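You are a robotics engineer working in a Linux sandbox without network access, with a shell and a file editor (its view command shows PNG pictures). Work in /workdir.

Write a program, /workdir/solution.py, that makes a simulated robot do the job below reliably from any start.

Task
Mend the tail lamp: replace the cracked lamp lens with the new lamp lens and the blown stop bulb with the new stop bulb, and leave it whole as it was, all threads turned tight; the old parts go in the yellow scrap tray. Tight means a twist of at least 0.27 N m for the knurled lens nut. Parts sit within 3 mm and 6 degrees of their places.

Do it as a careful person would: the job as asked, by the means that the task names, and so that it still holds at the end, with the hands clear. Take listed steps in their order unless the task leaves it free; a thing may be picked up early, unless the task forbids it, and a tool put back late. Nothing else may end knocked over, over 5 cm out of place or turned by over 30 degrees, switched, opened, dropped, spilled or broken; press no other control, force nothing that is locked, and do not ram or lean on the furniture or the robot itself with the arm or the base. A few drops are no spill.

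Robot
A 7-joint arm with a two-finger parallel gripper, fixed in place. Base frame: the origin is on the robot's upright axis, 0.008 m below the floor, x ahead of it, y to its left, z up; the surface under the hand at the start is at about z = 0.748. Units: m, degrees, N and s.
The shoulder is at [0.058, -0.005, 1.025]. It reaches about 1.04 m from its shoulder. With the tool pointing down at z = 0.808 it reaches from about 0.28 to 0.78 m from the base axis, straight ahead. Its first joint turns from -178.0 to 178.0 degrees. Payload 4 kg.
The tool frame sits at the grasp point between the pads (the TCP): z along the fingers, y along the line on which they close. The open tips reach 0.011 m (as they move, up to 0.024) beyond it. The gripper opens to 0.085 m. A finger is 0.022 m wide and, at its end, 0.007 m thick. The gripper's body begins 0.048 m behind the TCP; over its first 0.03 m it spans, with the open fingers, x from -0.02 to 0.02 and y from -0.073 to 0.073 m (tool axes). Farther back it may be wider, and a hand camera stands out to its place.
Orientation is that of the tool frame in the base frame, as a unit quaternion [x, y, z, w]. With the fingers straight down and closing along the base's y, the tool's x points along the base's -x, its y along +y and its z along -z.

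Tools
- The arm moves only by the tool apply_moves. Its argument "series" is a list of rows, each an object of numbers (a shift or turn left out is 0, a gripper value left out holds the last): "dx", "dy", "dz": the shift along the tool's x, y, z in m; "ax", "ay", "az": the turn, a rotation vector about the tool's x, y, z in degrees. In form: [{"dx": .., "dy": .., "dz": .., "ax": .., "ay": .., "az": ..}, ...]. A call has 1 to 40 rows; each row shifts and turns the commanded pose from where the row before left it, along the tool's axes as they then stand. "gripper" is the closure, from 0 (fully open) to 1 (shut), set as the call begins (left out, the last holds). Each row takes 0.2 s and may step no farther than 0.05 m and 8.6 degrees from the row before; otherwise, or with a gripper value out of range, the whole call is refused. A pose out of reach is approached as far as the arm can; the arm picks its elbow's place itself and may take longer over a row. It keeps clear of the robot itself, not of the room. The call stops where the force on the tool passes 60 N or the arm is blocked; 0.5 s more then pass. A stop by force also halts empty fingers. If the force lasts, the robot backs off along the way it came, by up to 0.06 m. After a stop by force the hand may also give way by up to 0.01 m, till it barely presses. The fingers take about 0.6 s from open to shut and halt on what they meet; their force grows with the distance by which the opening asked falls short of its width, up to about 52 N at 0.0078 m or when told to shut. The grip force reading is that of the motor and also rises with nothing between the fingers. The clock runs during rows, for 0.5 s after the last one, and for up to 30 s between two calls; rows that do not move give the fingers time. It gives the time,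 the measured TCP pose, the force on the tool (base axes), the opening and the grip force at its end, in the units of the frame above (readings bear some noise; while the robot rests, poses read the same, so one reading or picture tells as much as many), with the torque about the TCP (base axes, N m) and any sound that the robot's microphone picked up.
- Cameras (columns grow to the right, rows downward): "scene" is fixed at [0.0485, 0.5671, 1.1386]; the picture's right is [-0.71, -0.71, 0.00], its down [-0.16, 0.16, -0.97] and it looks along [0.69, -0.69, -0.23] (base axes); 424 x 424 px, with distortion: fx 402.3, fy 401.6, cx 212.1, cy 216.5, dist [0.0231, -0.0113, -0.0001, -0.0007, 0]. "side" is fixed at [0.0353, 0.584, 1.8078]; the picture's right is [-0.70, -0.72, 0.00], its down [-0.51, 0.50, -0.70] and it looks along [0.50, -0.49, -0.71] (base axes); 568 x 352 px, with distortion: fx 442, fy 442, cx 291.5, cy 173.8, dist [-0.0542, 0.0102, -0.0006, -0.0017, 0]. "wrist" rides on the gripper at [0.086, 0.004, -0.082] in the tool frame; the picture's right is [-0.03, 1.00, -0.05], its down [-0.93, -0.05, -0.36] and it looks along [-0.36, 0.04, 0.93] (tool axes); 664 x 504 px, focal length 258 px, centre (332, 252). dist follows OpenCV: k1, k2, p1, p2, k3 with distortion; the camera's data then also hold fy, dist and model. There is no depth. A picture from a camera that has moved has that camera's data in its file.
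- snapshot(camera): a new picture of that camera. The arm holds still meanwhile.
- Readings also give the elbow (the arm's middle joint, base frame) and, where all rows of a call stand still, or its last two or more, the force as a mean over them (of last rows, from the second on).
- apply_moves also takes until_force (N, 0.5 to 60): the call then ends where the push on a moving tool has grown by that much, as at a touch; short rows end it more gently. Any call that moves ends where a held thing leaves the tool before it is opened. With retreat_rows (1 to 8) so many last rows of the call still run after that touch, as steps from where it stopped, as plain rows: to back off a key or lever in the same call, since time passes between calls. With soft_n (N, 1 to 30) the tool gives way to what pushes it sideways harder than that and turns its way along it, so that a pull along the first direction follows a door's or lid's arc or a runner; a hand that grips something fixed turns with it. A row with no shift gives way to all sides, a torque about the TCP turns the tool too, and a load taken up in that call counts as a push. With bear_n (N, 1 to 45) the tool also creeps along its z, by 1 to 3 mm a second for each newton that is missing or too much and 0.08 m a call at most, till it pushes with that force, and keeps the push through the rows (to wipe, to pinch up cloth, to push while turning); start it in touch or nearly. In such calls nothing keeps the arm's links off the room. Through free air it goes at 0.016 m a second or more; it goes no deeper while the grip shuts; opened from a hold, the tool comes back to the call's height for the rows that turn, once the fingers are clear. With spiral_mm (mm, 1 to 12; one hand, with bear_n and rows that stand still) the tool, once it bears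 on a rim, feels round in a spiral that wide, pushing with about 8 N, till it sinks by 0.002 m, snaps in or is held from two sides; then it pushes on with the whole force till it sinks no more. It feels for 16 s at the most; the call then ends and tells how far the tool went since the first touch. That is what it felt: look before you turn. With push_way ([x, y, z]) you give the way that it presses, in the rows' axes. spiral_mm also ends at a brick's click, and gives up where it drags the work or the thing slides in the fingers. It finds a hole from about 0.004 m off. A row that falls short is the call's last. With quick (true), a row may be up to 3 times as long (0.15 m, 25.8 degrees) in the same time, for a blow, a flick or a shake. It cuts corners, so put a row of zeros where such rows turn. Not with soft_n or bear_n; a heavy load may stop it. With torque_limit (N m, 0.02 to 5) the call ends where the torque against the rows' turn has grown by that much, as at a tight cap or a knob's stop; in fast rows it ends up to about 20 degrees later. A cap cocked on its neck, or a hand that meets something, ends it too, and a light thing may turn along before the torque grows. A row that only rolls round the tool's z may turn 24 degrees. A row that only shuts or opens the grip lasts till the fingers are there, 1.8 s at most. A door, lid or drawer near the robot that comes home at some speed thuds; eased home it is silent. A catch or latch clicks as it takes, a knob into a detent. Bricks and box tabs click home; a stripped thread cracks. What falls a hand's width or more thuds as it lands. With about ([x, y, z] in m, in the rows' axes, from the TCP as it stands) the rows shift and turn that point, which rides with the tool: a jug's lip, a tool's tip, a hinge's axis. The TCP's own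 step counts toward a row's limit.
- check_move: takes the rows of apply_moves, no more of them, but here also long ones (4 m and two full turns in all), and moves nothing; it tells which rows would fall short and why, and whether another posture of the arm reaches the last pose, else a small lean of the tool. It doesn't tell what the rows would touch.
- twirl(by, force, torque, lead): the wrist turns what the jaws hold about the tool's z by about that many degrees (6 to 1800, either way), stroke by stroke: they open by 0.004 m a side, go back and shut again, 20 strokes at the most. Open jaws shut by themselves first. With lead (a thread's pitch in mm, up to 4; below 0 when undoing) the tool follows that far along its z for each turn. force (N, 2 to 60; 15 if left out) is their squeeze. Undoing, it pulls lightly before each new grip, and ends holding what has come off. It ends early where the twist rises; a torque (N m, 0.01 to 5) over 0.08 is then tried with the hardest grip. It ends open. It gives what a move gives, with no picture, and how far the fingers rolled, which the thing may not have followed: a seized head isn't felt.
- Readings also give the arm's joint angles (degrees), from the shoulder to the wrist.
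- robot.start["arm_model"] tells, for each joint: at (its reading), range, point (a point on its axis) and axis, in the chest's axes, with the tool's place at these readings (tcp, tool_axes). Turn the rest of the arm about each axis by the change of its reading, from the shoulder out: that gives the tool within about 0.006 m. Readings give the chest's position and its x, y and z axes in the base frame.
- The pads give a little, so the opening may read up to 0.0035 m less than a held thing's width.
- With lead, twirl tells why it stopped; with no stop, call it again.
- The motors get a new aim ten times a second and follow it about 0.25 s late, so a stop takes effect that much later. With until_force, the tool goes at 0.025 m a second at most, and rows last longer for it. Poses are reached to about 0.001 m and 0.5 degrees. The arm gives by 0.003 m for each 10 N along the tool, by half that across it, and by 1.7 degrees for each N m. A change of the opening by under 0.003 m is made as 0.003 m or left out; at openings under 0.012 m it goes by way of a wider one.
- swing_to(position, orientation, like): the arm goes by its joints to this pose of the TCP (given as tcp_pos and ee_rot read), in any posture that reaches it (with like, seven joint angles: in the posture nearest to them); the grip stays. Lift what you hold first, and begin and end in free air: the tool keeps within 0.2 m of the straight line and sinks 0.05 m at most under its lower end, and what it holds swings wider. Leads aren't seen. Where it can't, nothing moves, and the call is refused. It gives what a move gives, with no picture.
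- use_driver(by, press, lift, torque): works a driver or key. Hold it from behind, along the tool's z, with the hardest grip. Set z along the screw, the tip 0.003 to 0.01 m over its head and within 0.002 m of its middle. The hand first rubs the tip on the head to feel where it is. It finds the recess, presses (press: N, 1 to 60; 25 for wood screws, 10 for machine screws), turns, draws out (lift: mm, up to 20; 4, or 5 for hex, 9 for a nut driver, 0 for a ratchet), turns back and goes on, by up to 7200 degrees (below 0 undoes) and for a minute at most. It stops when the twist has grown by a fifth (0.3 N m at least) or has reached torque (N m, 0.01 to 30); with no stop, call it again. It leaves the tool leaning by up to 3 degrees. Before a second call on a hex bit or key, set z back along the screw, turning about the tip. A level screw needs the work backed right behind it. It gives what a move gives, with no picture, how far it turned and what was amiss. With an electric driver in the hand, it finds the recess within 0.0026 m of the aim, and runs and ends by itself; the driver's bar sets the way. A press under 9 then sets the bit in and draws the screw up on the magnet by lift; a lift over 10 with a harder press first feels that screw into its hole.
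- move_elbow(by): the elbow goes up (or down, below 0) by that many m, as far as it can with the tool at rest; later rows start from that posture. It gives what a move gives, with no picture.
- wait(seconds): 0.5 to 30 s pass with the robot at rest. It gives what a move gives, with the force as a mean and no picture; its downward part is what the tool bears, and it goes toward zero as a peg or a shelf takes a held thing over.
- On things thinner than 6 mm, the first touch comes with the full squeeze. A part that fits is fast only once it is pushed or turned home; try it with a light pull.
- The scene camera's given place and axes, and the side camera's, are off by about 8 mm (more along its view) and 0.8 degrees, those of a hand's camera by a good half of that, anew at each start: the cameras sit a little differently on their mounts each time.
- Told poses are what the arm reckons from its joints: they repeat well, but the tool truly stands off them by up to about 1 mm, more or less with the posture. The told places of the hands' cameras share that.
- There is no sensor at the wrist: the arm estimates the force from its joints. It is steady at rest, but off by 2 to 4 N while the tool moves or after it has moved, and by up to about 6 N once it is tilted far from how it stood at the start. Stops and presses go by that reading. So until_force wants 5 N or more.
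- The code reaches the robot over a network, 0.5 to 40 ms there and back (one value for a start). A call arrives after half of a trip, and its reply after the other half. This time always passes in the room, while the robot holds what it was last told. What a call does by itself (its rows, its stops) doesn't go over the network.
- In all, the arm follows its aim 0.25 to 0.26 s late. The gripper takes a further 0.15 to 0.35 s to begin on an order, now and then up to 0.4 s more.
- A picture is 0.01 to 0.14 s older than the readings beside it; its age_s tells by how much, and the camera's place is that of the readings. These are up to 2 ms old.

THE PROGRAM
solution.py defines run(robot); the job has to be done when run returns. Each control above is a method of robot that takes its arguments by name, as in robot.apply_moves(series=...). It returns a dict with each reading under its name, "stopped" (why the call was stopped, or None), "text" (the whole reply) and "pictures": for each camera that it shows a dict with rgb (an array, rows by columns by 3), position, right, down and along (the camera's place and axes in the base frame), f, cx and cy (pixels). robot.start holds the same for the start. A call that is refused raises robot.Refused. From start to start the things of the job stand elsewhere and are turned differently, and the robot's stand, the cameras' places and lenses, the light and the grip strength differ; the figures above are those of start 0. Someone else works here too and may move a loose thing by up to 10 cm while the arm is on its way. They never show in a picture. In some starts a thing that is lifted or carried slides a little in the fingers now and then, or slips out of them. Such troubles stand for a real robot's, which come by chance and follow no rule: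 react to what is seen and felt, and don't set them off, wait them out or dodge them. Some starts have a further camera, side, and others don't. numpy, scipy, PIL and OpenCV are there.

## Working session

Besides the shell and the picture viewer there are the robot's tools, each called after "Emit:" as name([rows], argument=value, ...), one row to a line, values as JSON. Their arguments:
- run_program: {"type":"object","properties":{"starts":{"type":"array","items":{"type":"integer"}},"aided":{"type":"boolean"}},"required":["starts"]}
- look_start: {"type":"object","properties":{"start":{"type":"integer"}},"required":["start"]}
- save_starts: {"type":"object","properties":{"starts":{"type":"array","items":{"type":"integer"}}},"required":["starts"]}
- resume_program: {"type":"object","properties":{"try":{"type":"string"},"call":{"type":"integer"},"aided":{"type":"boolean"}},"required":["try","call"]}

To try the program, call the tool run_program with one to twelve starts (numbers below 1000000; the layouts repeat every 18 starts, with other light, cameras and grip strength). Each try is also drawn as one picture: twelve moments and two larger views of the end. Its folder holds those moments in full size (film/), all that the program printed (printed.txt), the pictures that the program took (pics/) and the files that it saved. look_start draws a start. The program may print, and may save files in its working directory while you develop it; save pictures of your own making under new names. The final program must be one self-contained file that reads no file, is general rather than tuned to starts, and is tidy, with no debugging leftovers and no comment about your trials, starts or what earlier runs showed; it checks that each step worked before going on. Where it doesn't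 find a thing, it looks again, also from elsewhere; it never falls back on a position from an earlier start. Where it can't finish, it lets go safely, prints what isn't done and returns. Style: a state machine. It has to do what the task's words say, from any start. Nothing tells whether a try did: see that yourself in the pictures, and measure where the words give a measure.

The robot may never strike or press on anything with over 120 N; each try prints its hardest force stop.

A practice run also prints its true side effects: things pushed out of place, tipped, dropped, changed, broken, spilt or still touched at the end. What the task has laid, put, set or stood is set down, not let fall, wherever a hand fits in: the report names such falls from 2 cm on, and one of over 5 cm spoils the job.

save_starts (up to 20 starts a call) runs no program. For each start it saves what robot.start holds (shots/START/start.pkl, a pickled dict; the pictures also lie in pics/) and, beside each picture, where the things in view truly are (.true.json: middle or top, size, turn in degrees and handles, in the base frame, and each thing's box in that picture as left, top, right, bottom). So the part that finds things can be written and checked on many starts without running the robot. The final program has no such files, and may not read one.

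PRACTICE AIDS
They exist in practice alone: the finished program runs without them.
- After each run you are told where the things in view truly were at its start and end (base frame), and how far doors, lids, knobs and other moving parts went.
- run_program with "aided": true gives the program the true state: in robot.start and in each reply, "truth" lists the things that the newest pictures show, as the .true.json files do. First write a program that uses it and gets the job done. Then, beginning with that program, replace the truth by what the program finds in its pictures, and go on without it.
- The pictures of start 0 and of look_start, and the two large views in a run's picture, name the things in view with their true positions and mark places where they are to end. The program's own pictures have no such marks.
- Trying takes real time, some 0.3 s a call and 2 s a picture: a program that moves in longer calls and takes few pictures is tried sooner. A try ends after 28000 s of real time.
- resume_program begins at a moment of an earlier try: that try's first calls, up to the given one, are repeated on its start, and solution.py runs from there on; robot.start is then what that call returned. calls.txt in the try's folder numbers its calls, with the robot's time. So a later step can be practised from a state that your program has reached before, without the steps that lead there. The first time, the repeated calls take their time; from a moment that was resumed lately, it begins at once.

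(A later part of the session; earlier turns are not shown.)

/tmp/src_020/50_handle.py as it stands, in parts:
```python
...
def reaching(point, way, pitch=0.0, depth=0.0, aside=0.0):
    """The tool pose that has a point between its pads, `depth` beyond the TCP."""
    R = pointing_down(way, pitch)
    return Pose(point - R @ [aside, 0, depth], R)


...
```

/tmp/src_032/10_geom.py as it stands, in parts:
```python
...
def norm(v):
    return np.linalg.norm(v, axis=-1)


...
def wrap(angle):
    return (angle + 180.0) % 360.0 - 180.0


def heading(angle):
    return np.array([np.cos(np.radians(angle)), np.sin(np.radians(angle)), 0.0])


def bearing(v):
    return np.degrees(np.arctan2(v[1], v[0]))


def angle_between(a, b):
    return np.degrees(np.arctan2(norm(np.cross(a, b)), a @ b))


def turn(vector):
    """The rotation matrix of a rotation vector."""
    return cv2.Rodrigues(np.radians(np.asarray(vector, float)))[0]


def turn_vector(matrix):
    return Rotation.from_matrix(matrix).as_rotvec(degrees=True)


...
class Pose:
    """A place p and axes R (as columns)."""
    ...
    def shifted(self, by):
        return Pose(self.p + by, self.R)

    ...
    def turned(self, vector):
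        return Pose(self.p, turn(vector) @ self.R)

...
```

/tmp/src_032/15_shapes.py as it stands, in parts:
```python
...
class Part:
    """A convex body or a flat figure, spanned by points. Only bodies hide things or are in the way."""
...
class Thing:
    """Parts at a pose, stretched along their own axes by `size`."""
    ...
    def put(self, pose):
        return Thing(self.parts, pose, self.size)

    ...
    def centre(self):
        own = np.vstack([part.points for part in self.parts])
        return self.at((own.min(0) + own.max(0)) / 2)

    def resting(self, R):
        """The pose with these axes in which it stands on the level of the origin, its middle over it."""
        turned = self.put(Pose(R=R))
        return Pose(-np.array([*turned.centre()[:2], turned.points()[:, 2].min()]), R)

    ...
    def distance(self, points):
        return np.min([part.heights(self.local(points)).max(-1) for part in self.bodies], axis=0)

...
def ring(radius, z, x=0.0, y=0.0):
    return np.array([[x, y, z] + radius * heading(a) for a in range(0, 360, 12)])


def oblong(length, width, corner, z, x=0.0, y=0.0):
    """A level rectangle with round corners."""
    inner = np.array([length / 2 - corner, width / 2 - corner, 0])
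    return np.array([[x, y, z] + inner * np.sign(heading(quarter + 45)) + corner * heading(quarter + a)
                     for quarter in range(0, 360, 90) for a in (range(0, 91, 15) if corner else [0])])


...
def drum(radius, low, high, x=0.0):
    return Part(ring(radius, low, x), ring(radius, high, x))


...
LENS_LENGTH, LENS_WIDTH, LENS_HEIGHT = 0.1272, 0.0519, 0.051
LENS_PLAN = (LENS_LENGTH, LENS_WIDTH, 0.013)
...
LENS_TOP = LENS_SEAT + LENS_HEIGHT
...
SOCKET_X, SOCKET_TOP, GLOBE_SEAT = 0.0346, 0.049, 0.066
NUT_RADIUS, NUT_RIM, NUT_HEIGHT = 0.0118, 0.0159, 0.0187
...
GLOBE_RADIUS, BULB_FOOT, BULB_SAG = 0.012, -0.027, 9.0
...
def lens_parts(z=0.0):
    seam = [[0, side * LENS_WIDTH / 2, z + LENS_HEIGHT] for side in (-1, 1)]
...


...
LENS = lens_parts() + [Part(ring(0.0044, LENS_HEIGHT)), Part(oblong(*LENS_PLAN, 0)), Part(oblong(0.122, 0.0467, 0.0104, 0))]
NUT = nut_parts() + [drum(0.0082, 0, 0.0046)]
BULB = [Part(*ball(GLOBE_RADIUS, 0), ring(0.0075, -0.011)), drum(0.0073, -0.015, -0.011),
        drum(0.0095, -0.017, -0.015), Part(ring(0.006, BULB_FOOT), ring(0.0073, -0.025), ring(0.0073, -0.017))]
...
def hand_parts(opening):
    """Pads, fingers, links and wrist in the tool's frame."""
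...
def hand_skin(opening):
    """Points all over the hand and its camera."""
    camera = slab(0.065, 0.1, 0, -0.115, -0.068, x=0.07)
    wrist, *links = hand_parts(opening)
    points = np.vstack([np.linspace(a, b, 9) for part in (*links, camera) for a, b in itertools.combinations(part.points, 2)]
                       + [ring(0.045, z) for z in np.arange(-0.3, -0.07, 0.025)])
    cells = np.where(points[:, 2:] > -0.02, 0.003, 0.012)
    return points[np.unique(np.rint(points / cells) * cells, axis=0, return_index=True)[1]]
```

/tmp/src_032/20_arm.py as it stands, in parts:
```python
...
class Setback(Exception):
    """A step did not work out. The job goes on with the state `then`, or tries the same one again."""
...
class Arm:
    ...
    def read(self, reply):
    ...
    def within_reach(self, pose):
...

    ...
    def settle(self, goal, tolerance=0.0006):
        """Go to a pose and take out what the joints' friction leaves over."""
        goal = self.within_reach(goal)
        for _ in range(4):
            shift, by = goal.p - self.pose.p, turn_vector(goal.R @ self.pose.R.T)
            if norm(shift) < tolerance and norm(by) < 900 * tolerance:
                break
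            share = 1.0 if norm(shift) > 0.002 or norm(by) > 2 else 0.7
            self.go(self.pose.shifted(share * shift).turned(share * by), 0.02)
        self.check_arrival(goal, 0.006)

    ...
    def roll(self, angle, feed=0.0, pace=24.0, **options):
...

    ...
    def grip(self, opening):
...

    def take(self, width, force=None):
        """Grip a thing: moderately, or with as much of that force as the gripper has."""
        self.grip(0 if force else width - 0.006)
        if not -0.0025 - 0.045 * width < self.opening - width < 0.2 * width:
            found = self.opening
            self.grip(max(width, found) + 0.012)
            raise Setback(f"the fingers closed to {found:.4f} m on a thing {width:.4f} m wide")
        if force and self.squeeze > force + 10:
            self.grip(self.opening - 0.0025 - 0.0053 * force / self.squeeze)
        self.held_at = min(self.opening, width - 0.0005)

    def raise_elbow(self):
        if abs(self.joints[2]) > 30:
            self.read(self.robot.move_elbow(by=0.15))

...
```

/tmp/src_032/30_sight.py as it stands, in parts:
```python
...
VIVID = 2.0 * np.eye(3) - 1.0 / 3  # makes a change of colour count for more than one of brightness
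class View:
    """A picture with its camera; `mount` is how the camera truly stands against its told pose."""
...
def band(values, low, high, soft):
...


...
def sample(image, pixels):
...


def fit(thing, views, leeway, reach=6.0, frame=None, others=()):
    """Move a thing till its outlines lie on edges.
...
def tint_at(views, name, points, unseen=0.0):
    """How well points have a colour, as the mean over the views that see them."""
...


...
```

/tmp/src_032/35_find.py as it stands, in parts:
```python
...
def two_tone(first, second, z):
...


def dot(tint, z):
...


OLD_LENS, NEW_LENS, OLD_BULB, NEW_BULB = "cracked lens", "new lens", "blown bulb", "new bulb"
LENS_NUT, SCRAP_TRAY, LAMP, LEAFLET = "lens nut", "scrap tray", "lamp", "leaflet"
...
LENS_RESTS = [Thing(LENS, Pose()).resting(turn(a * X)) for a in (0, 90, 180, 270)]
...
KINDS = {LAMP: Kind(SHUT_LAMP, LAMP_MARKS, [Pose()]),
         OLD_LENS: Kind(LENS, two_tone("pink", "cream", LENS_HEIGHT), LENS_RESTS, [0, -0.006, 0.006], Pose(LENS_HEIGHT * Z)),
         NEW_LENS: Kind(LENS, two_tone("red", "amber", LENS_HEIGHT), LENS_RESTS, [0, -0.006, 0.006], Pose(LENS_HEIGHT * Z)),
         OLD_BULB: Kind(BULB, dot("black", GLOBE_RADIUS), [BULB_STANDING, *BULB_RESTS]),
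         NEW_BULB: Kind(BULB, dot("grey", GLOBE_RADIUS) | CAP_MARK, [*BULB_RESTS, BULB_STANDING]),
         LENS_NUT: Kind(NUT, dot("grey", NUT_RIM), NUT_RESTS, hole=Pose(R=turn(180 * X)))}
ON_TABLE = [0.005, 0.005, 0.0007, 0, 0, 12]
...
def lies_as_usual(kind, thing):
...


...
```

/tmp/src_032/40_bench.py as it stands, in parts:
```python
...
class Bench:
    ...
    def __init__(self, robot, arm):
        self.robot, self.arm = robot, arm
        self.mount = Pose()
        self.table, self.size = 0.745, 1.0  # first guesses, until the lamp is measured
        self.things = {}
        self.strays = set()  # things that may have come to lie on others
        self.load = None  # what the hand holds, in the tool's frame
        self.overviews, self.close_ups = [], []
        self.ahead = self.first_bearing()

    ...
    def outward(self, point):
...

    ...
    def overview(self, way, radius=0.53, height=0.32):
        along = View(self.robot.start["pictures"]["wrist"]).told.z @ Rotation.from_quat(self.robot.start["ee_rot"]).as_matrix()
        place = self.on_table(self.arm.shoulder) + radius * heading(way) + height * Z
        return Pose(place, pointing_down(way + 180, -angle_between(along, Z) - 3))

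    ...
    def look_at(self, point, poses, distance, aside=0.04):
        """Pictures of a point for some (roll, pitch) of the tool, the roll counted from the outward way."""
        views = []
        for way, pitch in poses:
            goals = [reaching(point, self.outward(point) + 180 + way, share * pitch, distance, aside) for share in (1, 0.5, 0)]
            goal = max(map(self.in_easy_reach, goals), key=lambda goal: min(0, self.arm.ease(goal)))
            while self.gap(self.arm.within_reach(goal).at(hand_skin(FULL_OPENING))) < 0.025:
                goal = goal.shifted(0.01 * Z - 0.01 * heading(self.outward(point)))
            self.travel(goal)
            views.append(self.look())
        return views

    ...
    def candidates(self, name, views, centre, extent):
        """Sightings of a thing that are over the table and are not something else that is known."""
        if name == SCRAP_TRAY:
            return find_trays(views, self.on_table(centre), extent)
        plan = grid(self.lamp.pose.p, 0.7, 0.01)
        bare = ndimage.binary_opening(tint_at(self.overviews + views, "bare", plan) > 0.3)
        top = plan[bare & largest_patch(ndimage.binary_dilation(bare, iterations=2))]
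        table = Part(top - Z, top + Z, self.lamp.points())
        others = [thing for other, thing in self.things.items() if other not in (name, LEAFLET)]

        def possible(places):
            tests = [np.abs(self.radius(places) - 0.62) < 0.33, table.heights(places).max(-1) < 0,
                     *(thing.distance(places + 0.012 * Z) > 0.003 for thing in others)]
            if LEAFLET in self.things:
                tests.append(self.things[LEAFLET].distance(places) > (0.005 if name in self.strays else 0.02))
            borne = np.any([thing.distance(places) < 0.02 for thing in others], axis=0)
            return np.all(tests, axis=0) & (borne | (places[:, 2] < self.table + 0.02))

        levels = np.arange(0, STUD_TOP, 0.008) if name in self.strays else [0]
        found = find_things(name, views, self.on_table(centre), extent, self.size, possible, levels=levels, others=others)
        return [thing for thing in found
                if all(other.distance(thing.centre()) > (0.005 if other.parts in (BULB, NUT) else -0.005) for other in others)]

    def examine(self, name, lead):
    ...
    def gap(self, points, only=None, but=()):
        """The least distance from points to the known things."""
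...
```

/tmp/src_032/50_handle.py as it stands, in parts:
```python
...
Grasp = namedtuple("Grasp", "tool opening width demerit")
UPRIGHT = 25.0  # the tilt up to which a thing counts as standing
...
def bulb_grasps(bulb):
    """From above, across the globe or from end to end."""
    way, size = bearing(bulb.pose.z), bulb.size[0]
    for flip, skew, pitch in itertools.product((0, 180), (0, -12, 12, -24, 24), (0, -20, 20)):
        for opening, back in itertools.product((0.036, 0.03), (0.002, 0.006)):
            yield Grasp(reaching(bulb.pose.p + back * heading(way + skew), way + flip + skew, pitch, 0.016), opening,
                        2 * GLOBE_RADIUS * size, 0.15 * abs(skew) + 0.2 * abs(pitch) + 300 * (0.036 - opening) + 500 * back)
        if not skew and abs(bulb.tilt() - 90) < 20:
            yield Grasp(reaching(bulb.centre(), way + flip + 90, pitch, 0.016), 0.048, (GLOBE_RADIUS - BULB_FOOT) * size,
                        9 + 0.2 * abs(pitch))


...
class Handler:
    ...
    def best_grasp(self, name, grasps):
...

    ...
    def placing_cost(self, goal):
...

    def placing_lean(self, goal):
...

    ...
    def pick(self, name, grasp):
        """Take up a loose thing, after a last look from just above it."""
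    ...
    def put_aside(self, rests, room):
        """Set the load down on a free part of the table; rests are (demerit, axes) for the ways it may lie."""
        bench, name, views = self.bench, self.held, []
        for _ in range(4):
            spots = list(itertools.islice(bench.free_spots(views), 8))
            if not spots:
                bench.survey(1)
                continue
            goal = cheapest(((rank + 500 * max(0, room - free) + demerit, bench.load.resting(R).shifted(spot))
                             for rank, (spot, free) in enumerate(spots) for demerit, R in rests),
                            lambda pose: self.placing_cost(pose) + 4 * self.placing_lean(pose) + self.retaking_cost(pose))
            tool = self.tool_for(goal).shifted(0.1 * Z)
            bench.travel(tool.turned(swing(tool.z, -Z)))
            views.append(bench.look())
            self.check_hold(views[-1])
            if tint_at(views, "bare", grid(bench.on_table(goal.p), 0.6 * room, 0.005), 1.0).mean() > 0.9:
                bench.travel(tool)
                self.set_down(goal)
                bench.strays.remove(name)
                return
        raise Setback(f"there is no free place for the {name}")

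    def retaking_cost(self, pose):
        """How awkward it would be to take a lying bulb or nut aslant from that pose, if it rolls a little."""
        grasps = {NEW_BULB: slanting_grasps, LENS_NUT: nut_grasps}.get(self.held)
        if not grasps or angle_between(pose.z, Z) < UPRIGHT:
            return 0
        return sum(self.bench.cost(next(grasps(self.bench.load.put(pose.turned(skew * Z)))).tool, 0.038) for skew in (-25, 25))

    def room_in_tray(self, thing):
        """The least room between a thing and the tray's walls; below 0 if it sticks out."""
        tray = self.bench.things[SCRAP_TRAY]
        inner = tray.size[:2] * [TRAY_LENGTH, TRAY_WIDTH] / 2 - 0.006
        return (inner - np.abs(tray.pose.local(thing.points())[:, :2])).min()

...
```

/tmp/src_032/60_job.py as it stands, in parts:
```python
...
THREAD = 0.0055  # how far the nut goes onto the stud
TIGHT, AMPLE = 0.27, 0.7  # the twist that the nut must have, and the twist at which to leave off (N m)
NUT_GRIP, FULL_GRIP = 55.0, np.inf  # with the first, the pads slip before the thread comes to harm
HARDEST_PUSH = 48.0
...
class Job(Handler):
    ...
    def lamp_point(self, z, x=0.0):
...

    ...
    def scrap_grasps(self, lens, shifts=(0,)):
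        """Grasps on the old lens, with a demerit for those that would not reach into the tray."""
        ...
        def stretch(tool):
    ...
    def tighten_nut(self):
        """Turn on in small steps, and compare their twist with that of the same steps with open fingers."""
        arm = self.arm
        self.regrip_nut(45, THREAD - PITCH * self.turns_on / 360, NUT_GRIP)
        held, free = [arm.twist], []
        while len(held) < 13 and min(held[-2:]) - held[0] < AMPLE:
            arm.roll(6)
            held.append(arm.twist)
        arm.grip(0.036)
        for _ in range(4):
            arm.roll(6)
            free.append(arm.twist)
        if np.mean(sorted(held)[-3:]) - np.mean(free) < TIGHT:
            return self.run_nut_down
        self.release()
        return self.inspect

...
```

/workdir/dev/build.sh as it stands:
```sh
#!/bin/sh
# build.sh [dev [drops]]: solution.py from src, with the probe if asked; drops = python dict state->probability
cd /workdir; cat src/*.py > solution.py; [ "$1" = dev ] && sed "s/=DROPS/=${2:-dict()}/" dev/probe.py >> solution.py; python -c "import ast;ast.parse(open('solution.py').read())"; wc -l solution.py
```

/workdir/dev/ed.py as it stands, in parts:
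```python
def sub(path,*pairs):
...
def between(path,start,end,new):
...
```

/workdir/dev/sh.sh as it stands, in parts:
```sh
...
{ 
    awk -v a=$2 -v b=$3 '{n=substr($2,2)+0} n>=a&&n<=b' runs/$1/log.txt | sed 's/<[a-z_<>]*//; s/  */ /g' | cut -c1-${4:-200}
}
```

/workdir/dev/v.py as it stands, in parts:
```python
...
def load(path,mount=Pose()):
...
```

```bash
cd /workdir && grep -l "heard.*crack" runs/*/log.txt runs/*/printed.txt 2>/dev/null | head; for s in 67 68; do grep -E "take<(regrip_nut<(run_nut|tighten)|start_nut)|roll<run_nut" runs/027_start$s/log.txt | sed 's/<[a-z_<>]*//; s/  */ /g; s/\[[^]]*\] F \[[^]]*\]//; s/ q .*\]//' | cut -c1-80 | tail -7; done
```

```text
 614.2 #361 rest 1 {'gripper': 0.795}  Tz 0.02 w 0.023 95.8 
 619.0 #362 roll 19 {'torque_limit': 0.3}  Tz 0.0 w 0.023 95.8 
 625.9 #365 rest 1 {'gripper': 1.0}  Tz -0.02 w 0.0241 96.1 
 627.1 #366 rest 1 {'gripper': 0.782}  Tz -0.04 w 0.0241 59.7 
 632.0 #367 roll 19 {'torque_limit': 0.3}  Tz -0.37 w 0.0241 58.7 stopped in row
 637.5 #370 rest 1 {'gripper': 1.0}  Tz -0.27 w 0.023 95.4 
 638.2 #371 rest 1 {'gripper': 0.795}  Tz 0.4 w 0.023 95.8 
 639.3 #359 rest 1 {'gripper': 0.788}  Tz 0.0 w 0.0243 47.8 
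 645.7 #360 roll 19 {'torque_limit': 0.3}  Tz 0.17 w 0.0243 48.0 
 652.5 #363 rest 1 {'gripper': 1.0}  Tz -0.11 w 0.0236 77.8 
 653.7 #364 rest 1 {'gripper': 0.796}  Tz -0.14 w 0.0236 48.0 
 657.7 #365 roll 19 {'torque_limit': 0.3}  Tz 0.0 w 0.0236 48.6 stopped in row 1
 661.5 #368 rest 1 {'gripper': 1.0}  Tz 0.03 w 0.0239 78.0 
 662.6 #369 rest 1 {'gripper': 0.792}  Tz -0.07 w 0.0239 47.6 
```

```bash
cd /workdir && cat > solution.py <<'E'
import numpy as np
def run(robot):
    def yaw():
        return int([t for t in robot.snapshot(camera='wrist')['truth'] if 'nut' in t['name']][0]['yaw'])
    out=[]
    for k in range(22):
        r=robot.apply_moves(series=[{'az':6}]); out.append((r['ft_torque'][2],yaw(),*[l for l in r['text'].splitlines() if l.startswith('heard')]))
    print(out)
E
```

```text
(no output)
```

Emit:
resume_program(try="027_start67", call=371, aided=true)

```text
start 67: the program ran to its end; ended at 655 s after 44 calls; force stops 0; side effects: lamp nut is still touched; picture: runs/035_start67/film.png
truly, at the start (base frame, m): new lamp lens middle [0.608, -0.44, 0.773], turned -68.0 degrees; new stop bulb middle [0.484, -0.391, 0.758], turned -129.0 degrees; knurled lens nut middle [0.496, -0.534, 0.84], turned -123.0 degrees; cracked lamp lens middle [0.496, -0.534, 0.806], turned -123.0 degrees; yellow scrap tray top [0.375, -0.761, 0.752], turned -128.0 degrees
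truly, at the end (base frame, m): new lamp lens middle [0.496, -0.535, 0.806], turned -123.0 degrees; new stop bulb middle [0.515, -0.506, 0.806], turned 26.0 degrees; knurled lens nut middle [0.496, -0.534, 0.84], turned -126.0 degrees; cracked lamp lens middle [0.375, -0.758, 0.777], turned -98.0 degrees; blown stop bulb middle [0.295, -0.778, 0.762], turned 68.0 degrees; yellow scrap tray top [0.375, -0.761, 0.752], turned -128.0 degrees; leaflet middle [0.713, -0.66, 0.878], turned -123.0 degrees; yellow scrap tray middle [0.375, -0.761, 0.762], turned -128.0 degrees; bulb holder block middle [0.614, -0.252, 0.754], turned -151.0 degrees
[(0.58, -84), (0.77, -90), (0.77, -95), (1.0, -101), (0.82, -107), (1.29, -112), (1.21, -117), (1.32, -121), (1.22, -122), (0.92, -122), (0.54, -122), (0.81, -122), (1.32, -123), (1.19, -123), (0.88, -124), (0.33, -124), (0.68, -124), (1.28, -124), (1.22, -125), (1.13, -125), (0.66, -125), (0.59, -126)]
```

```bash
cd /workdir && python - <<'E'
exec(open('dev/ed.py').read())
between('src/20_arm.py','    def take(','    def raise_elbow','''    def take(self, width, force=None):
        """Grip a thing: moderately, or as hard as the gripper can without passing that force."""
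        self.grip(0 if force else width - 0.006)
        found = self.opening
        if not -0.0025 - 0.045 * width < found - width < 0.2 * width:
            self.grip(max(width, found) + 0.012)
            raise Setback(f"the fingers closed to {found:.4f} m on a thing {width:.4f} m wide")
        if force and self.squeeze > force:
            self.grip(found - 0.0045)
        self.held_at = min(self.opening, width - 0.0005)

''')
sub('src/60_job.py','TIGHT, AMPLE = 0.27, 0.7 ','TIGHT, AMPLE = 0.27, 0.6 ','NUT_GRIP, FULL_GRIP = 55.0,','NUT_GRIP, FULL_GRIP = 70.0,',
'''        while len(held) < 13 and min(held[-2:]) - held[0] < AMPLE:
            arm.roll(6)
''','''        while len(held) < 20 and min(held[-2:]) - held[0] < AMPLE:
            arm.roll(4)
''','''        for _ in range(4):
            arm.roll(6)
''','''        for _ in range(6):
            arm.roll(4)
''')
E
sh dev/build.sh; awk 'length>125' solution.py | wc -l; awk 'length>120' solution.py | wc -l; python -m pyflakes solution.py 2>&1 | head; python - <<'E'
import re
s=open('/workdir/solution.py').read()
names=set(re.findall(r'def (\w+)',s))|set(re.findall(r'\b([A-Z][A-Z_]{2,})\b',s))|set(re.findall(r'self\.(\w+)',s))
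print([n for n in names if len(re.findall(r'\b'+n+r'\b',s))<2])
E
grep -n "" src/*.py | awk -F: '{l=$0; sub(/^[^:]*:[^:]*:/,"",l); if(length(l)>120) print}' | sed 's/^src\///'
```

```text
1575 solution.py
23
40
python3.13: No module named pyflakes
['__mul__', 'MORPH_CLOSE', 'INTER_LINEAR', 'BORDER_REPLICATE']
15_shapes.py:112:LENS = lens_parts() + [Part(ring(0.0044, LENS_HEIGHT)), Part(oblong(*LENS_PLAN, 0)), Part(oblong(0.122, 0.0467, 0.0104, 0))]
15_shapes.py:120:OPEN_LAMP = BOARD + [slab(0.117, 0.042, 0.008, LENS_SEAT, 0.038), drum(0.004, 0.038, 0.079), drum(0.003, 0.079, STUD_TOP),
15_shapes.py:149:    points = np.vstack([np.linspace(a, b, 9) for part in (*links, camera) for a, b in itertools.combinations(part.points, 2)]
30_sight.py:44:            return (1 - bare) * band(wrap(hue), *hues, 5) * band(saturation, *saturations, 0.06) * band(value, darkest, 999, 15)
30_sight.py:83:        left, mid, right = (sample(self.rgb, line + k * normals[:, None, ::-1] * [1, -1]) @ VIVID for k in (-1.5, 0, 1.5))
30_sight.py:90:        offset = steps[2:-2] + 0.25 * (after - before) / np.maximum(2 * peak - before - after, np.abs(after - before) + 1e-6)
30_sight.py:167:    maps = {name: cv2.GaussianBlur(tint_at(views, name, plan + points[0, 2] * Z, 0.5 * name.startswith("not")), (0, 0), 0.8)
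35_find.py:26:LAMP_MARKS = two_tone("pink", "cream", LENS_TOP) | dot("grey", LENS_TOP + NUT_RIM) | {"bare": oblong(0.24, 0.15, 0.07, 0)[::2]}
35_find.py:28:         OLD_LENS: Kind(LENS, two_tone("pink", "cream", LENS_HEIGHT), LENS_RESTS, [0, -0.006, 0.006], Pose(LENS_HEIGHT * Z)),
35_find.py:29:         NEW_LENS: Kind(LENS, two_tone("red", "amber", LENS_HEIGHT), LENS_RESTS, [0, -0.006, 0.006], Pose(LENS_HEIGHT * Z)),
35_find.py:72:    """Whatever may be that thing within `extent` of a place on the table, or on levels above it; the likeliest first."""
35_find.py:80:        starts = [Thing(kind.parts, pose * Pose(rest.p * size + slip * X, rest.R), size) for rest in kind.rests for slip in kind.slips]
35_find.py:87:    return [thing for rank, thing in enumerate(found) if all(norm(thing.centre() - better.centre()) > 0.025 for better in found[:rank])]
35_find.py:98:    slid = [fit(load.put(load.pose.shifted(slide)), [view], [0.002, 0.0003, 0.002, 3 if load.parts is LENS else 0.5, 4, 0.5], 4, pads)[0] for slide in slides]
40_bench.py:32:        return self.arm.within_reach(pose.shifted((np.clip(radius, 0.38, 0.8) - radius) * heading(self.outward(pose.p))))
40_bench.py:77:        along = View(self.robot.start["pictures"]["wrist"]).told.z @ Rotation.from_quat(self.robot.start["ee_rot"]).as_matrix()
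40_bench.py:97:            goals = [reaching(point, self.outward(point) + 180 + way, share * pitch, distance, aside) for share in (1, 0.5, 0)]
40_bench.py:107:        poses = [(side, 18), (0, 20), (0, -12), (-side, 18), (-1.8 * side, 6)] if all_round else [(side, 18), (0, 0), (-side, 18)]
40_bench.py:116:        top, mount = max((fit(top.put(top.pose.shifted(lift * Z)), views + self.overviews, leeway, 14) for lift in (-0.015, 0, 0.015)),
40_bench.py:150:        found = find_things(name, views, self.on_table(centre), extent, self.size, possible, levels=levels, others=others)
40_bench.py:152:                if all(other.distance(thing.centre()) > (0.005 if other.parts in (BULB, NUT) else -0.005) for other in others)]
40_bench.py:162:            if all_round or (name == SCRAP_TRAY or lies_as_usual(KINDS[name], lead)) and norm((lead.centre() - place)[:2]) < 0.03:
40_bench.py:218:        tight = max(0, 0.005 - self.gap(points, but=but), 0.012 - self.gap(bulk, but=but), self.table + 0.012 - bulk[:, 2].min())
50_handle.py:12:    for flip, pitch, shift, roll, sink in itertools.product((0, 180), (0, -12, 12, -24, 24), shifts, rolls, (0.015, 0.009)):
50_handle.py:14:        yield Grasp(tool, 0.068, LENS_WIDTH * size, 0.25 * abs(pitch) + 300 * abs(shift) + 400 * (sink if roll else 0.015 - sink))
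50_handle.py:23:                        2 * GLOBE_RADIUS * size, 0.15 * abs(skew) + 0.2 * abs(pitch) + 300 * (0.036 - opening) + 500 * back)
50_handle.py:25:            yield Grasp(reaching(bulb.centre(), way + flip + 90, pitch, 0.016), 0.048, (GLOBE_RADIUS - BULB_FOOT) * size,
50_handle.py:32:        yield Grasp(reaching(bulb.pose.p, bearing(bulb.pose.z), -pitch, 0.0165, -0.004), 0.038, 2 * GLOBE_RADIUS * bulb.size[0],
50_handle.py:159:                            lambda pose: self.placing_cost(pose) + 4 * self.placing_lean(pose) + self.retaking_cost(pose))
50_handle.py:176:        return sum(self.bench.cost(next(grasps(self.bench.load.put(pose.turned(skew * Z)))).tool, 0.038) for skew in (-25, 25))
50_handle.py:188:        rests = [thing.resting(turn((bearing(tray.pose.x) - bearing(level[:, 0]) + yaw) * Z) @ level) for yaw in range(0, 360, 30)]
60_job.py:52:                return {LENS_NUT: self.fetch_nut, NEW_BULB: self.fetch_bulb, NEW_LENS: self.fetch_lens}.get(name, self.check_scrap)
60_job.py:67:        bench.things = {LAMP: Thing(OPEN_LAMP, bench.lamp.pose, bench.size), OLD_LENS: Thing(LENS, self.lens_seat, bench.size)}
60_job.py:149:            yield grasp._replace(demerit=grasp.demerit + min(demerit + stretch(pose * hold) for demerit, pose in places))
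60_job.py:154:        grasp = min(self.scrap_grasps(lens), key=lambda grasp: grasp.demerit + 3 * bench.cost(grasp.tool, grasp.opening, [OLD_LENS]))
60_job.py:161:        """The stop bulb as it sits in its socket, and the best grasp on it. With the hand leaning out, the arm pulls harder."""
60_job.py:175:        stop, flasher = (tint_at(views, "amber", self.lamp_point(GLOBE_SEAT, x) + ring(0.007, 0)).mean() for x in (-SOCKET_X, SOCKET_X))
60_job.py:202:        name, onward = (OLD_BULB, self.fetch_bulb) if self.visits[self.pull_old_bulb] else (OLD_LENS, self.pull_old_bulb)
60_job.py:211:        self.pick(name, self.best_grasp(name, bulb_grasps(part) if name == OLD_BULB else self.scrap_grasps(part, (0, -0.025, 0.025))))
60_job.py:317:        return seen.support > 0.25 and norm(seen.centre() - part.centre()) < 0.003 and norm(turn_vector(seen.pose.R.T @ pose.R)) < 6
```

```bash
cd /workdir && cp -r src /tmp/src_035 && python - <<'E'
exec(open('dev/ed.py').read())
sub('src/15_shapes.py',
'LENS = lens_parts() + [Part(ring(0.0044, LENS_HEIGHT)), Part(oblong(*LENS_PLAN, 0)), Part(oblong(0.122, 0.0467, 0.0104, 0))]',
'LENS = lens_parts() + [Part(ring(0.0044, LENS_HEIGHT)), Part(oblong(*LENS_PLAN, 0)),\n                       Part(oblong(0.122, 0.0467, 0.0104, 0))]',
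'LENS_SEAT, 0.038), drum(0.004, 0.038, 0.079)','LENS_SEAT, 0.038),\n                     drum(0.004, 0.038, 0.079)',
'''    points = np.vstack([np.linspace(a, b, 9) for part in (*links, camera) for a, b in itertools.combinations(part.points, 2)]
                       + [ring(0.045, z) for z in np.arange(-0.3, -0.07, 0.025)])
''','''    chords = [np.linspace(a, b, 9) for part in (*links, camera) for a, b in itertools.combinations(part.points, 2)]
    points = np.vstack(chords + [ring(0.045, z) for z in np.arange(-0.3, -0.07, 0.025)])
''','    wrist, *links = hand_parts(opening)\n','    links = hand_parts(opening)[1:]\n')
sub('src/30_sight.py',
'''            return (1 - bare) * band(wrap(hue), *hues, 5) * band(saturation, *saturations, 0.06) * band(value, darkest, 999, 15)
''','''            return ((1 - bare) * band(wrap(hue), *hues, 5) * band(saturation, *saturations, 0.06)
                    * band(value, darkest, 999, 15))
''','''        left, mid, right = (sample(self.rgb, line + k * normals[:, None, ::-1] * [1, -1]) @ VIVID for k in (-1.5, 0, 1.5))
''','''        along = normals[:, None, ::-1] * [1, -1]
        left, mid, right = (sample(self.rgb, line + k * along) @ VIVID for k in (-1.5, 0, 1.5))
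''','''        offset = steps[2:-2] + 0.25 * (after - before) / np.maximum(2 * peak - before - after, np.abs(after - before) + 1e-6)
''','''        bend = np.maximum(2 * peak - before - after, np.abs(after - before) + 1e-6)
        offset = steps[2:-2] + 0.25 * (after - before) / bend
''','''    maps = {name: cv2.GaussianBlur(tint_at(views, name, plan + points[0, 2] * Z, 0.5 * name.startswith("not")), (0, 0), 0.8)
            for name, points in marks.items()}
''','''    maps = {}
    for name, points in marks.items():
        tint = tint_at(views, name, plan + points[0, 2] * Z, 0.5 * name.startswith("not"))
        maps[name] = cv2.GaussianBlur(tint, (0, 0), 0.8)
''')
sub('src/35_find.py',
'''LAMP_MARKS = two_tone("pink", "cream", LENS_TOP) | dot("grey", LENS_TOP + NUT_RIM) | {"bare": oblong(0.24, 0.15, 0.07, 0)[::2]}
''','''LAMP_MARKS = (two_tone("pink", "cream", LENS_TOP) | dot("grey", LENS_TOP + NUT_RIM)
              | {"bare": oblong(0.24, 0.15, 0.07, 0)[::2]})
LENS_TRAITS = LENS_RESTS, [0, -0.006, 0.006], Pose(LENS_HEIGHT * Z)
''','"cream", LENS_HEIGHT), LENS_RESTS, [0, -0.006, 0.006], Pose(LENS_HEIGHT * Z)),','"cream", LENS_HEIGHT), *LENS_TRAITS),',
'"amber", LENS_HEIGHT), LENS_RESTS, [0, -0.006, 0.006], Pose(LENS_HEIGHT * Z)),','"amber", LENS_HEIGHT), *LENS_TRAITS),',
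'"""Whatever may be that thing within `extent` of a place on the table, or on levels above it; the likeliest first."""',
'"""What may be that thing within `extent` of a place, on the table or on levels above it; the likeliest first."""',
'rest.R), size) for rest in kind.rests','rest.R), size)\n                  for rest in kind.rests',
'in enumerate(found) if all(norm','in enumerate(found)\n            if all(norm',
'''    slid = [fit(load.put(load.pose.shifted(slide)), [view], [0.002, 0.0003, 0.002, 3 if load.parts is LENS else 0.5, 4, 0.5], 4, pads)[0] for slide in slides]
''','''    leeway = [0.002, 0.0003, 0.002, 3 if load.parts is LENS else 0.5, 4, 0.5]
    slid = [fit(load.put(load.pose.shifted(slide)), [view], leeway, 4, pads)[0] for slide in slides]
''')
sub('src/40_bench.py',
'''        return self.arm.within_reach(pose.shifted((np.clip(radius, 0.38, 0.8) - radius) * heading(self.outward(pose.p))))
''','''        shift = (np.clip(radius, 0.38, 0.8) - radius) * heading(self.outward(pose.p))
        return self.arm.within_reach(pose.shifted(shift))
''','''        along = View(self.robot.start["pictures"]["wrist"]).told.z @ Rotation.from_quat(self.robot.start["ee_rot"]).as_matrix()
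''','''        """The tool pose in which the camera looks down on the table from high up."""
''','-angle_between(along, Z) - 3','-self.squint - 3','''        self.mount = Pose()
''','''        self.mount = Pose()
        self.squint = angle_between(arm.pose.z, np.array(robot.start["pictures"]["wrist"]["along"]))
''','''        for way, pitch in poses:
            goals = [reaching(point, self.outward(point) + 180 + way, share * pitch, distance, aside) for share in (1, 0.5, 0)]
''','''        for roll, pitch in poses:
            way = self.outward(point) + 180 + roll
            goals = [reaching(point, way, share * pitch, distance, aside) for share in (1, 0.5, 0)]
''','''        poses = [(side, 18), (0, 20), (0, -12), (-side, 18), (-1.8 * side, 6)] if all_round else [(side, 18), (0, 0), (-side, 18)]
''','''        poses = [(side, 18), (0, 0), (-side, 18)]
        if all_round:
            poses = [(side, 18), (0, 20), (0, -12), (-side, 18), (-1.8 * side, 6)]
''','''        top, mount = max((fit(top.put(top.pose.shifted(lift * Z)), views + self.overviews, leeway, 14) for lift in (-0.015, 0, 0.015)),
                         key=lambda result: result[0].support)
''','''        tops = [top.put(top.pose.shifted(lift * Z)) for lift in (-0.015, 0, 0.015)]
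        top, mount = max((fit(top, views + self.overviews, leeway, 14) for top in tops), key=lambda got: got[0].support)
''','self.size, possible, levels=levels, others=others)','self.size, possible, ON_TABLE, levels, others)',
'''        return [thing for thing in found
                if all(other.distance(thing.centre()) > (0.005 if other.parts in (BULB, NUT) else -0.005) for other in others)]
''','''        for other in others:
            margin = 0.005 if other.parts in (BULB, NUT) else -0.005
            found = [thing for thing in found if other.distance(thing.centre()) > margin]
        return found
''','''            if all_round or (name == SCRAP_TRAY or lies_as_usual(KINDS[name], lead)) and norm((lead.centre() - place)[:2]) < 0.03:
''','''            usual = name == SCRAP_TRAY or lies_as_usual(KINDS[name], lead)
            if all_round or usual and norm((lead.centre() - place)[:2]) < 0.03:
''','0.012 - self.gap(bulk, but=but), self.table','0.012 - self.gap(bulk, but=but),\n                    self.table')
sub('src/50_handle.py',
'''    for flip, pitch, shift, roll, sink in itertools.product((0, 180), (0, -12, 12, -24, 24), shifts, rolls, (0.015, 0.009)):
        tool = top * Pose(shift * X - sink * Z, turn(roll * X)) * reaching(0 * Z, flip, pitch, 0.01)
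        yield Grasp(tool, 0.068, LENS_WIDTH * size, 0.25 * abs(pitch) + 300 * abs(shift) + 400 * (sink if roll else 0.015 - sink))
''','''    for flip, pitch, shift, roll in itertools.product((0, 180), (0, -12, 12, -24, 24), shifts, rolls):
        for sink in (0.015, 0.009):
            tool = top * Pose(shift * X - sink * Z, turn(roll * X)) * reaching(0 * Z, flip, pitch, 0.01)
            demerit = 0.25 * abs(pitch) + 300 * abs(shift) + 400 * (sink if roll else 0.015 - sink)
            yield Grasp(tool, 0.068, LENS_WIDTH * size, demerit)
''','''            yield Grasp(reaching(bulb.pose.p + back * heading(way + skew), way + flip + skew, pitch, 0.016), opening,
                        2 * GLOBE_RADIUS * size, 0.15 * abs(skew) + 0.2 * abs(pitch) + 300 * (0.036 - opening) + 500 * back)
''','''            tool = reaching(bulb.pose.p + back * heading(way + skew), way + flip + skew, pitch, 0.016)
            demerit = 0.15 * abs(skew) + 0.2 * abs(pitch) + 300 * (0.036 - opening) + 500 * back
            yield Grasp(tool, opening, 2 * GLOBE_RADIUS * size, demerit)
''','''            yield Grasp(reaching(bulb.centre(), way + flip + 90, pitch, 0.016), 0.048, (GLOBE_RADIUS - BULB_FOOT) * size,
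                        9 + 0.2 * abs(pitch))
''','''            tool = reaching(bulb.centre(), way + flip + 90, pitch, 0.016)
            yield Grasp(tool, 0.048, (GLOBE_RADIUS - BULB_FOOT) * size, 9 + 0.2 * abs(pitch))
''','''        yield Grasp(reaching(bulb.pose.p, bearing(bulb.pose.z), -pitch, 0.0165, -0.004), 0.038, 2 * GLOBE_RADIUS * bulb.size[0],
                    0.2 * abs(pitch - 50))
''','''        tool = reaching(bulb.pose.p, bearing(bulb.pose.z), -pitch, 0.0165, -0.004)
        yield Grasp(tool, 0.038, 2 * GLOBE_RADIUS * bulb.size[0], 0.2 * abs(pitch - 50))
''','''for demerit, R in rests),
                            lambda pose: self.placing_cost(pose) + 4 * self.placing_lean(pose) + self.retaking_cost(pose))
''','''for demerit, R in rests), self.parking_cost)
''','''        rests = [thing.resting(turn((bearing(tray.pose.x) - bearing(level[:, 0]) + yaw) * Z) @ level) for yaw in range(0, 360, 30)]
''','''        yaws = bearing(tray.pose.x) - bearing(level[:, 0]) + np.arange(0, 360, 30)
        rests = [thing.resting(turn(yaw * Z) @ level) for yaw in yaws]
''')
between('src/50_handle.py','    def retaking_cost(','    def room_in_tray','''    def parking_cost(self, goal):
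        """How awkward it is to set the load down so, and to take a lying bulb or nut aslant again if it rolls."""
        cost = self.placing_cost(goal) + 4 * self.placing_lean(goal)
        grasps = {NEW_BULB: slanting_grasps, LENS_NUT: nut_grasps}.get(self.held)
        if grasps and angle_between(goal.z, Z) > UPRIGHT:
            for skew in (-25, 25):
                grasp = next(grasps(self.bench.load.put(goal.turned(skew * Z))))
                cost += self.bench.cost(grasp.tool, grasp.opening)
        return cost

''')
sub('src/60_job.py',
'''                return {LENS_NUT: self.fetch_nut, NEW_BULB: self.fetch_bulb, NEW_LENS: self.fetch_lens}.get(name, self.check_scrap)
''','''                fetch = {LENS_NUT: self.fetch_nut, NEW_BULB: self.fetch_bulb, NEW_LENS: self.fetch_lens}
                return fetch.get(name, self.check_scrap)
''','bench.size), OLD_LENS: Thing(','bench.size),\n                        OLD_LENS: Thing(',
'''            yield grasp._replace(demerit=grasp.demerit + min(demerit + stretch(pose * hold) for demerit, pose in places))
''','''            placing = min(demerit + stretch(pose * hold) for demerit, pose in places)
            yield grasp._replace(demerit=grasp.demerit + placing)
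''','grasp = min(self.scrap_grasps(lens), key=','grasp = min(self.scrap_grasps(lens),\n                    key=',
'"""The stop bulb as it sits in its socket, and the best grasp on it. With the hand leaning out, the arm pulls harder."""',
'"""The stop bulb in its socket, and the best grasp on it. With the hand leaning out, the arm pulls harder."""',
'''        stop, flasher = (tint_at(views, "amber", self.lamp_point(GLOBE_SEAT, x) + ring(0.007, 0)).mean() for x in (-SOCKET_X, SOCKET_X))
''','''        stop, flasher = (tint_at(views, "amber", self.lamp_point(GLOBE_SEAT, x) + ring(0.007, 0)).mean()
                         for x in (-SOCKET_X, SOCKET_X))
''','''        name, onward = (OLD_BULB, self.fetch_bulb) if self.visits[self.pull_old_bulb] else (OLD_LENS, self.pull_old_bulb)
''','''        name = OLD_BULB if self.visits[self.pull_old_bulb] else OLD_LENS
        onward = self.fetch_bulb if name == OLD_BULB else self.pull_old_bulb
''','''        self.pick(name, self.best_grasp(name, bulb_grasps(part) if name == OLD_BULB else self.scrap_grasps(part, (0, -0.025, 0.025))))
''','''        grasps = bulb_grasps(part) if name == OLD_BULB else self.scrap_grasps(part, (0, -0.025, 0.025))
        self.pick(name, self.best_grasp(name, grasps))
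''','''        return seen.support > 0.25 and norm(seen.centre() - part.centre()) < 0.003 and norm(turn_vector(seen.pose.R.T @ pose.R)) < 6
''','''        shifted, turned = norm(seen.centre() - part.centre()), norm(turn_vector(seen.pose.R.T @ pose.R))
        return seen.support > 0.25 and shifted < 0.003 and turned < 6
''')
E
sh dev/build.sh; awk 'length>120' solution.py; grep -c "truth\|probe" solution.py; python -c "import solution"
```

```text
1610 solution.py
0
```

```bash
cd /workdir && sh dev/build.sh && wc -l solution.py && python3 -c "import solution; print('ok')" && grep -n "probe\|truth" solution.py | head
```

```text
1610 solution.py
1610 solution.py
ok
```

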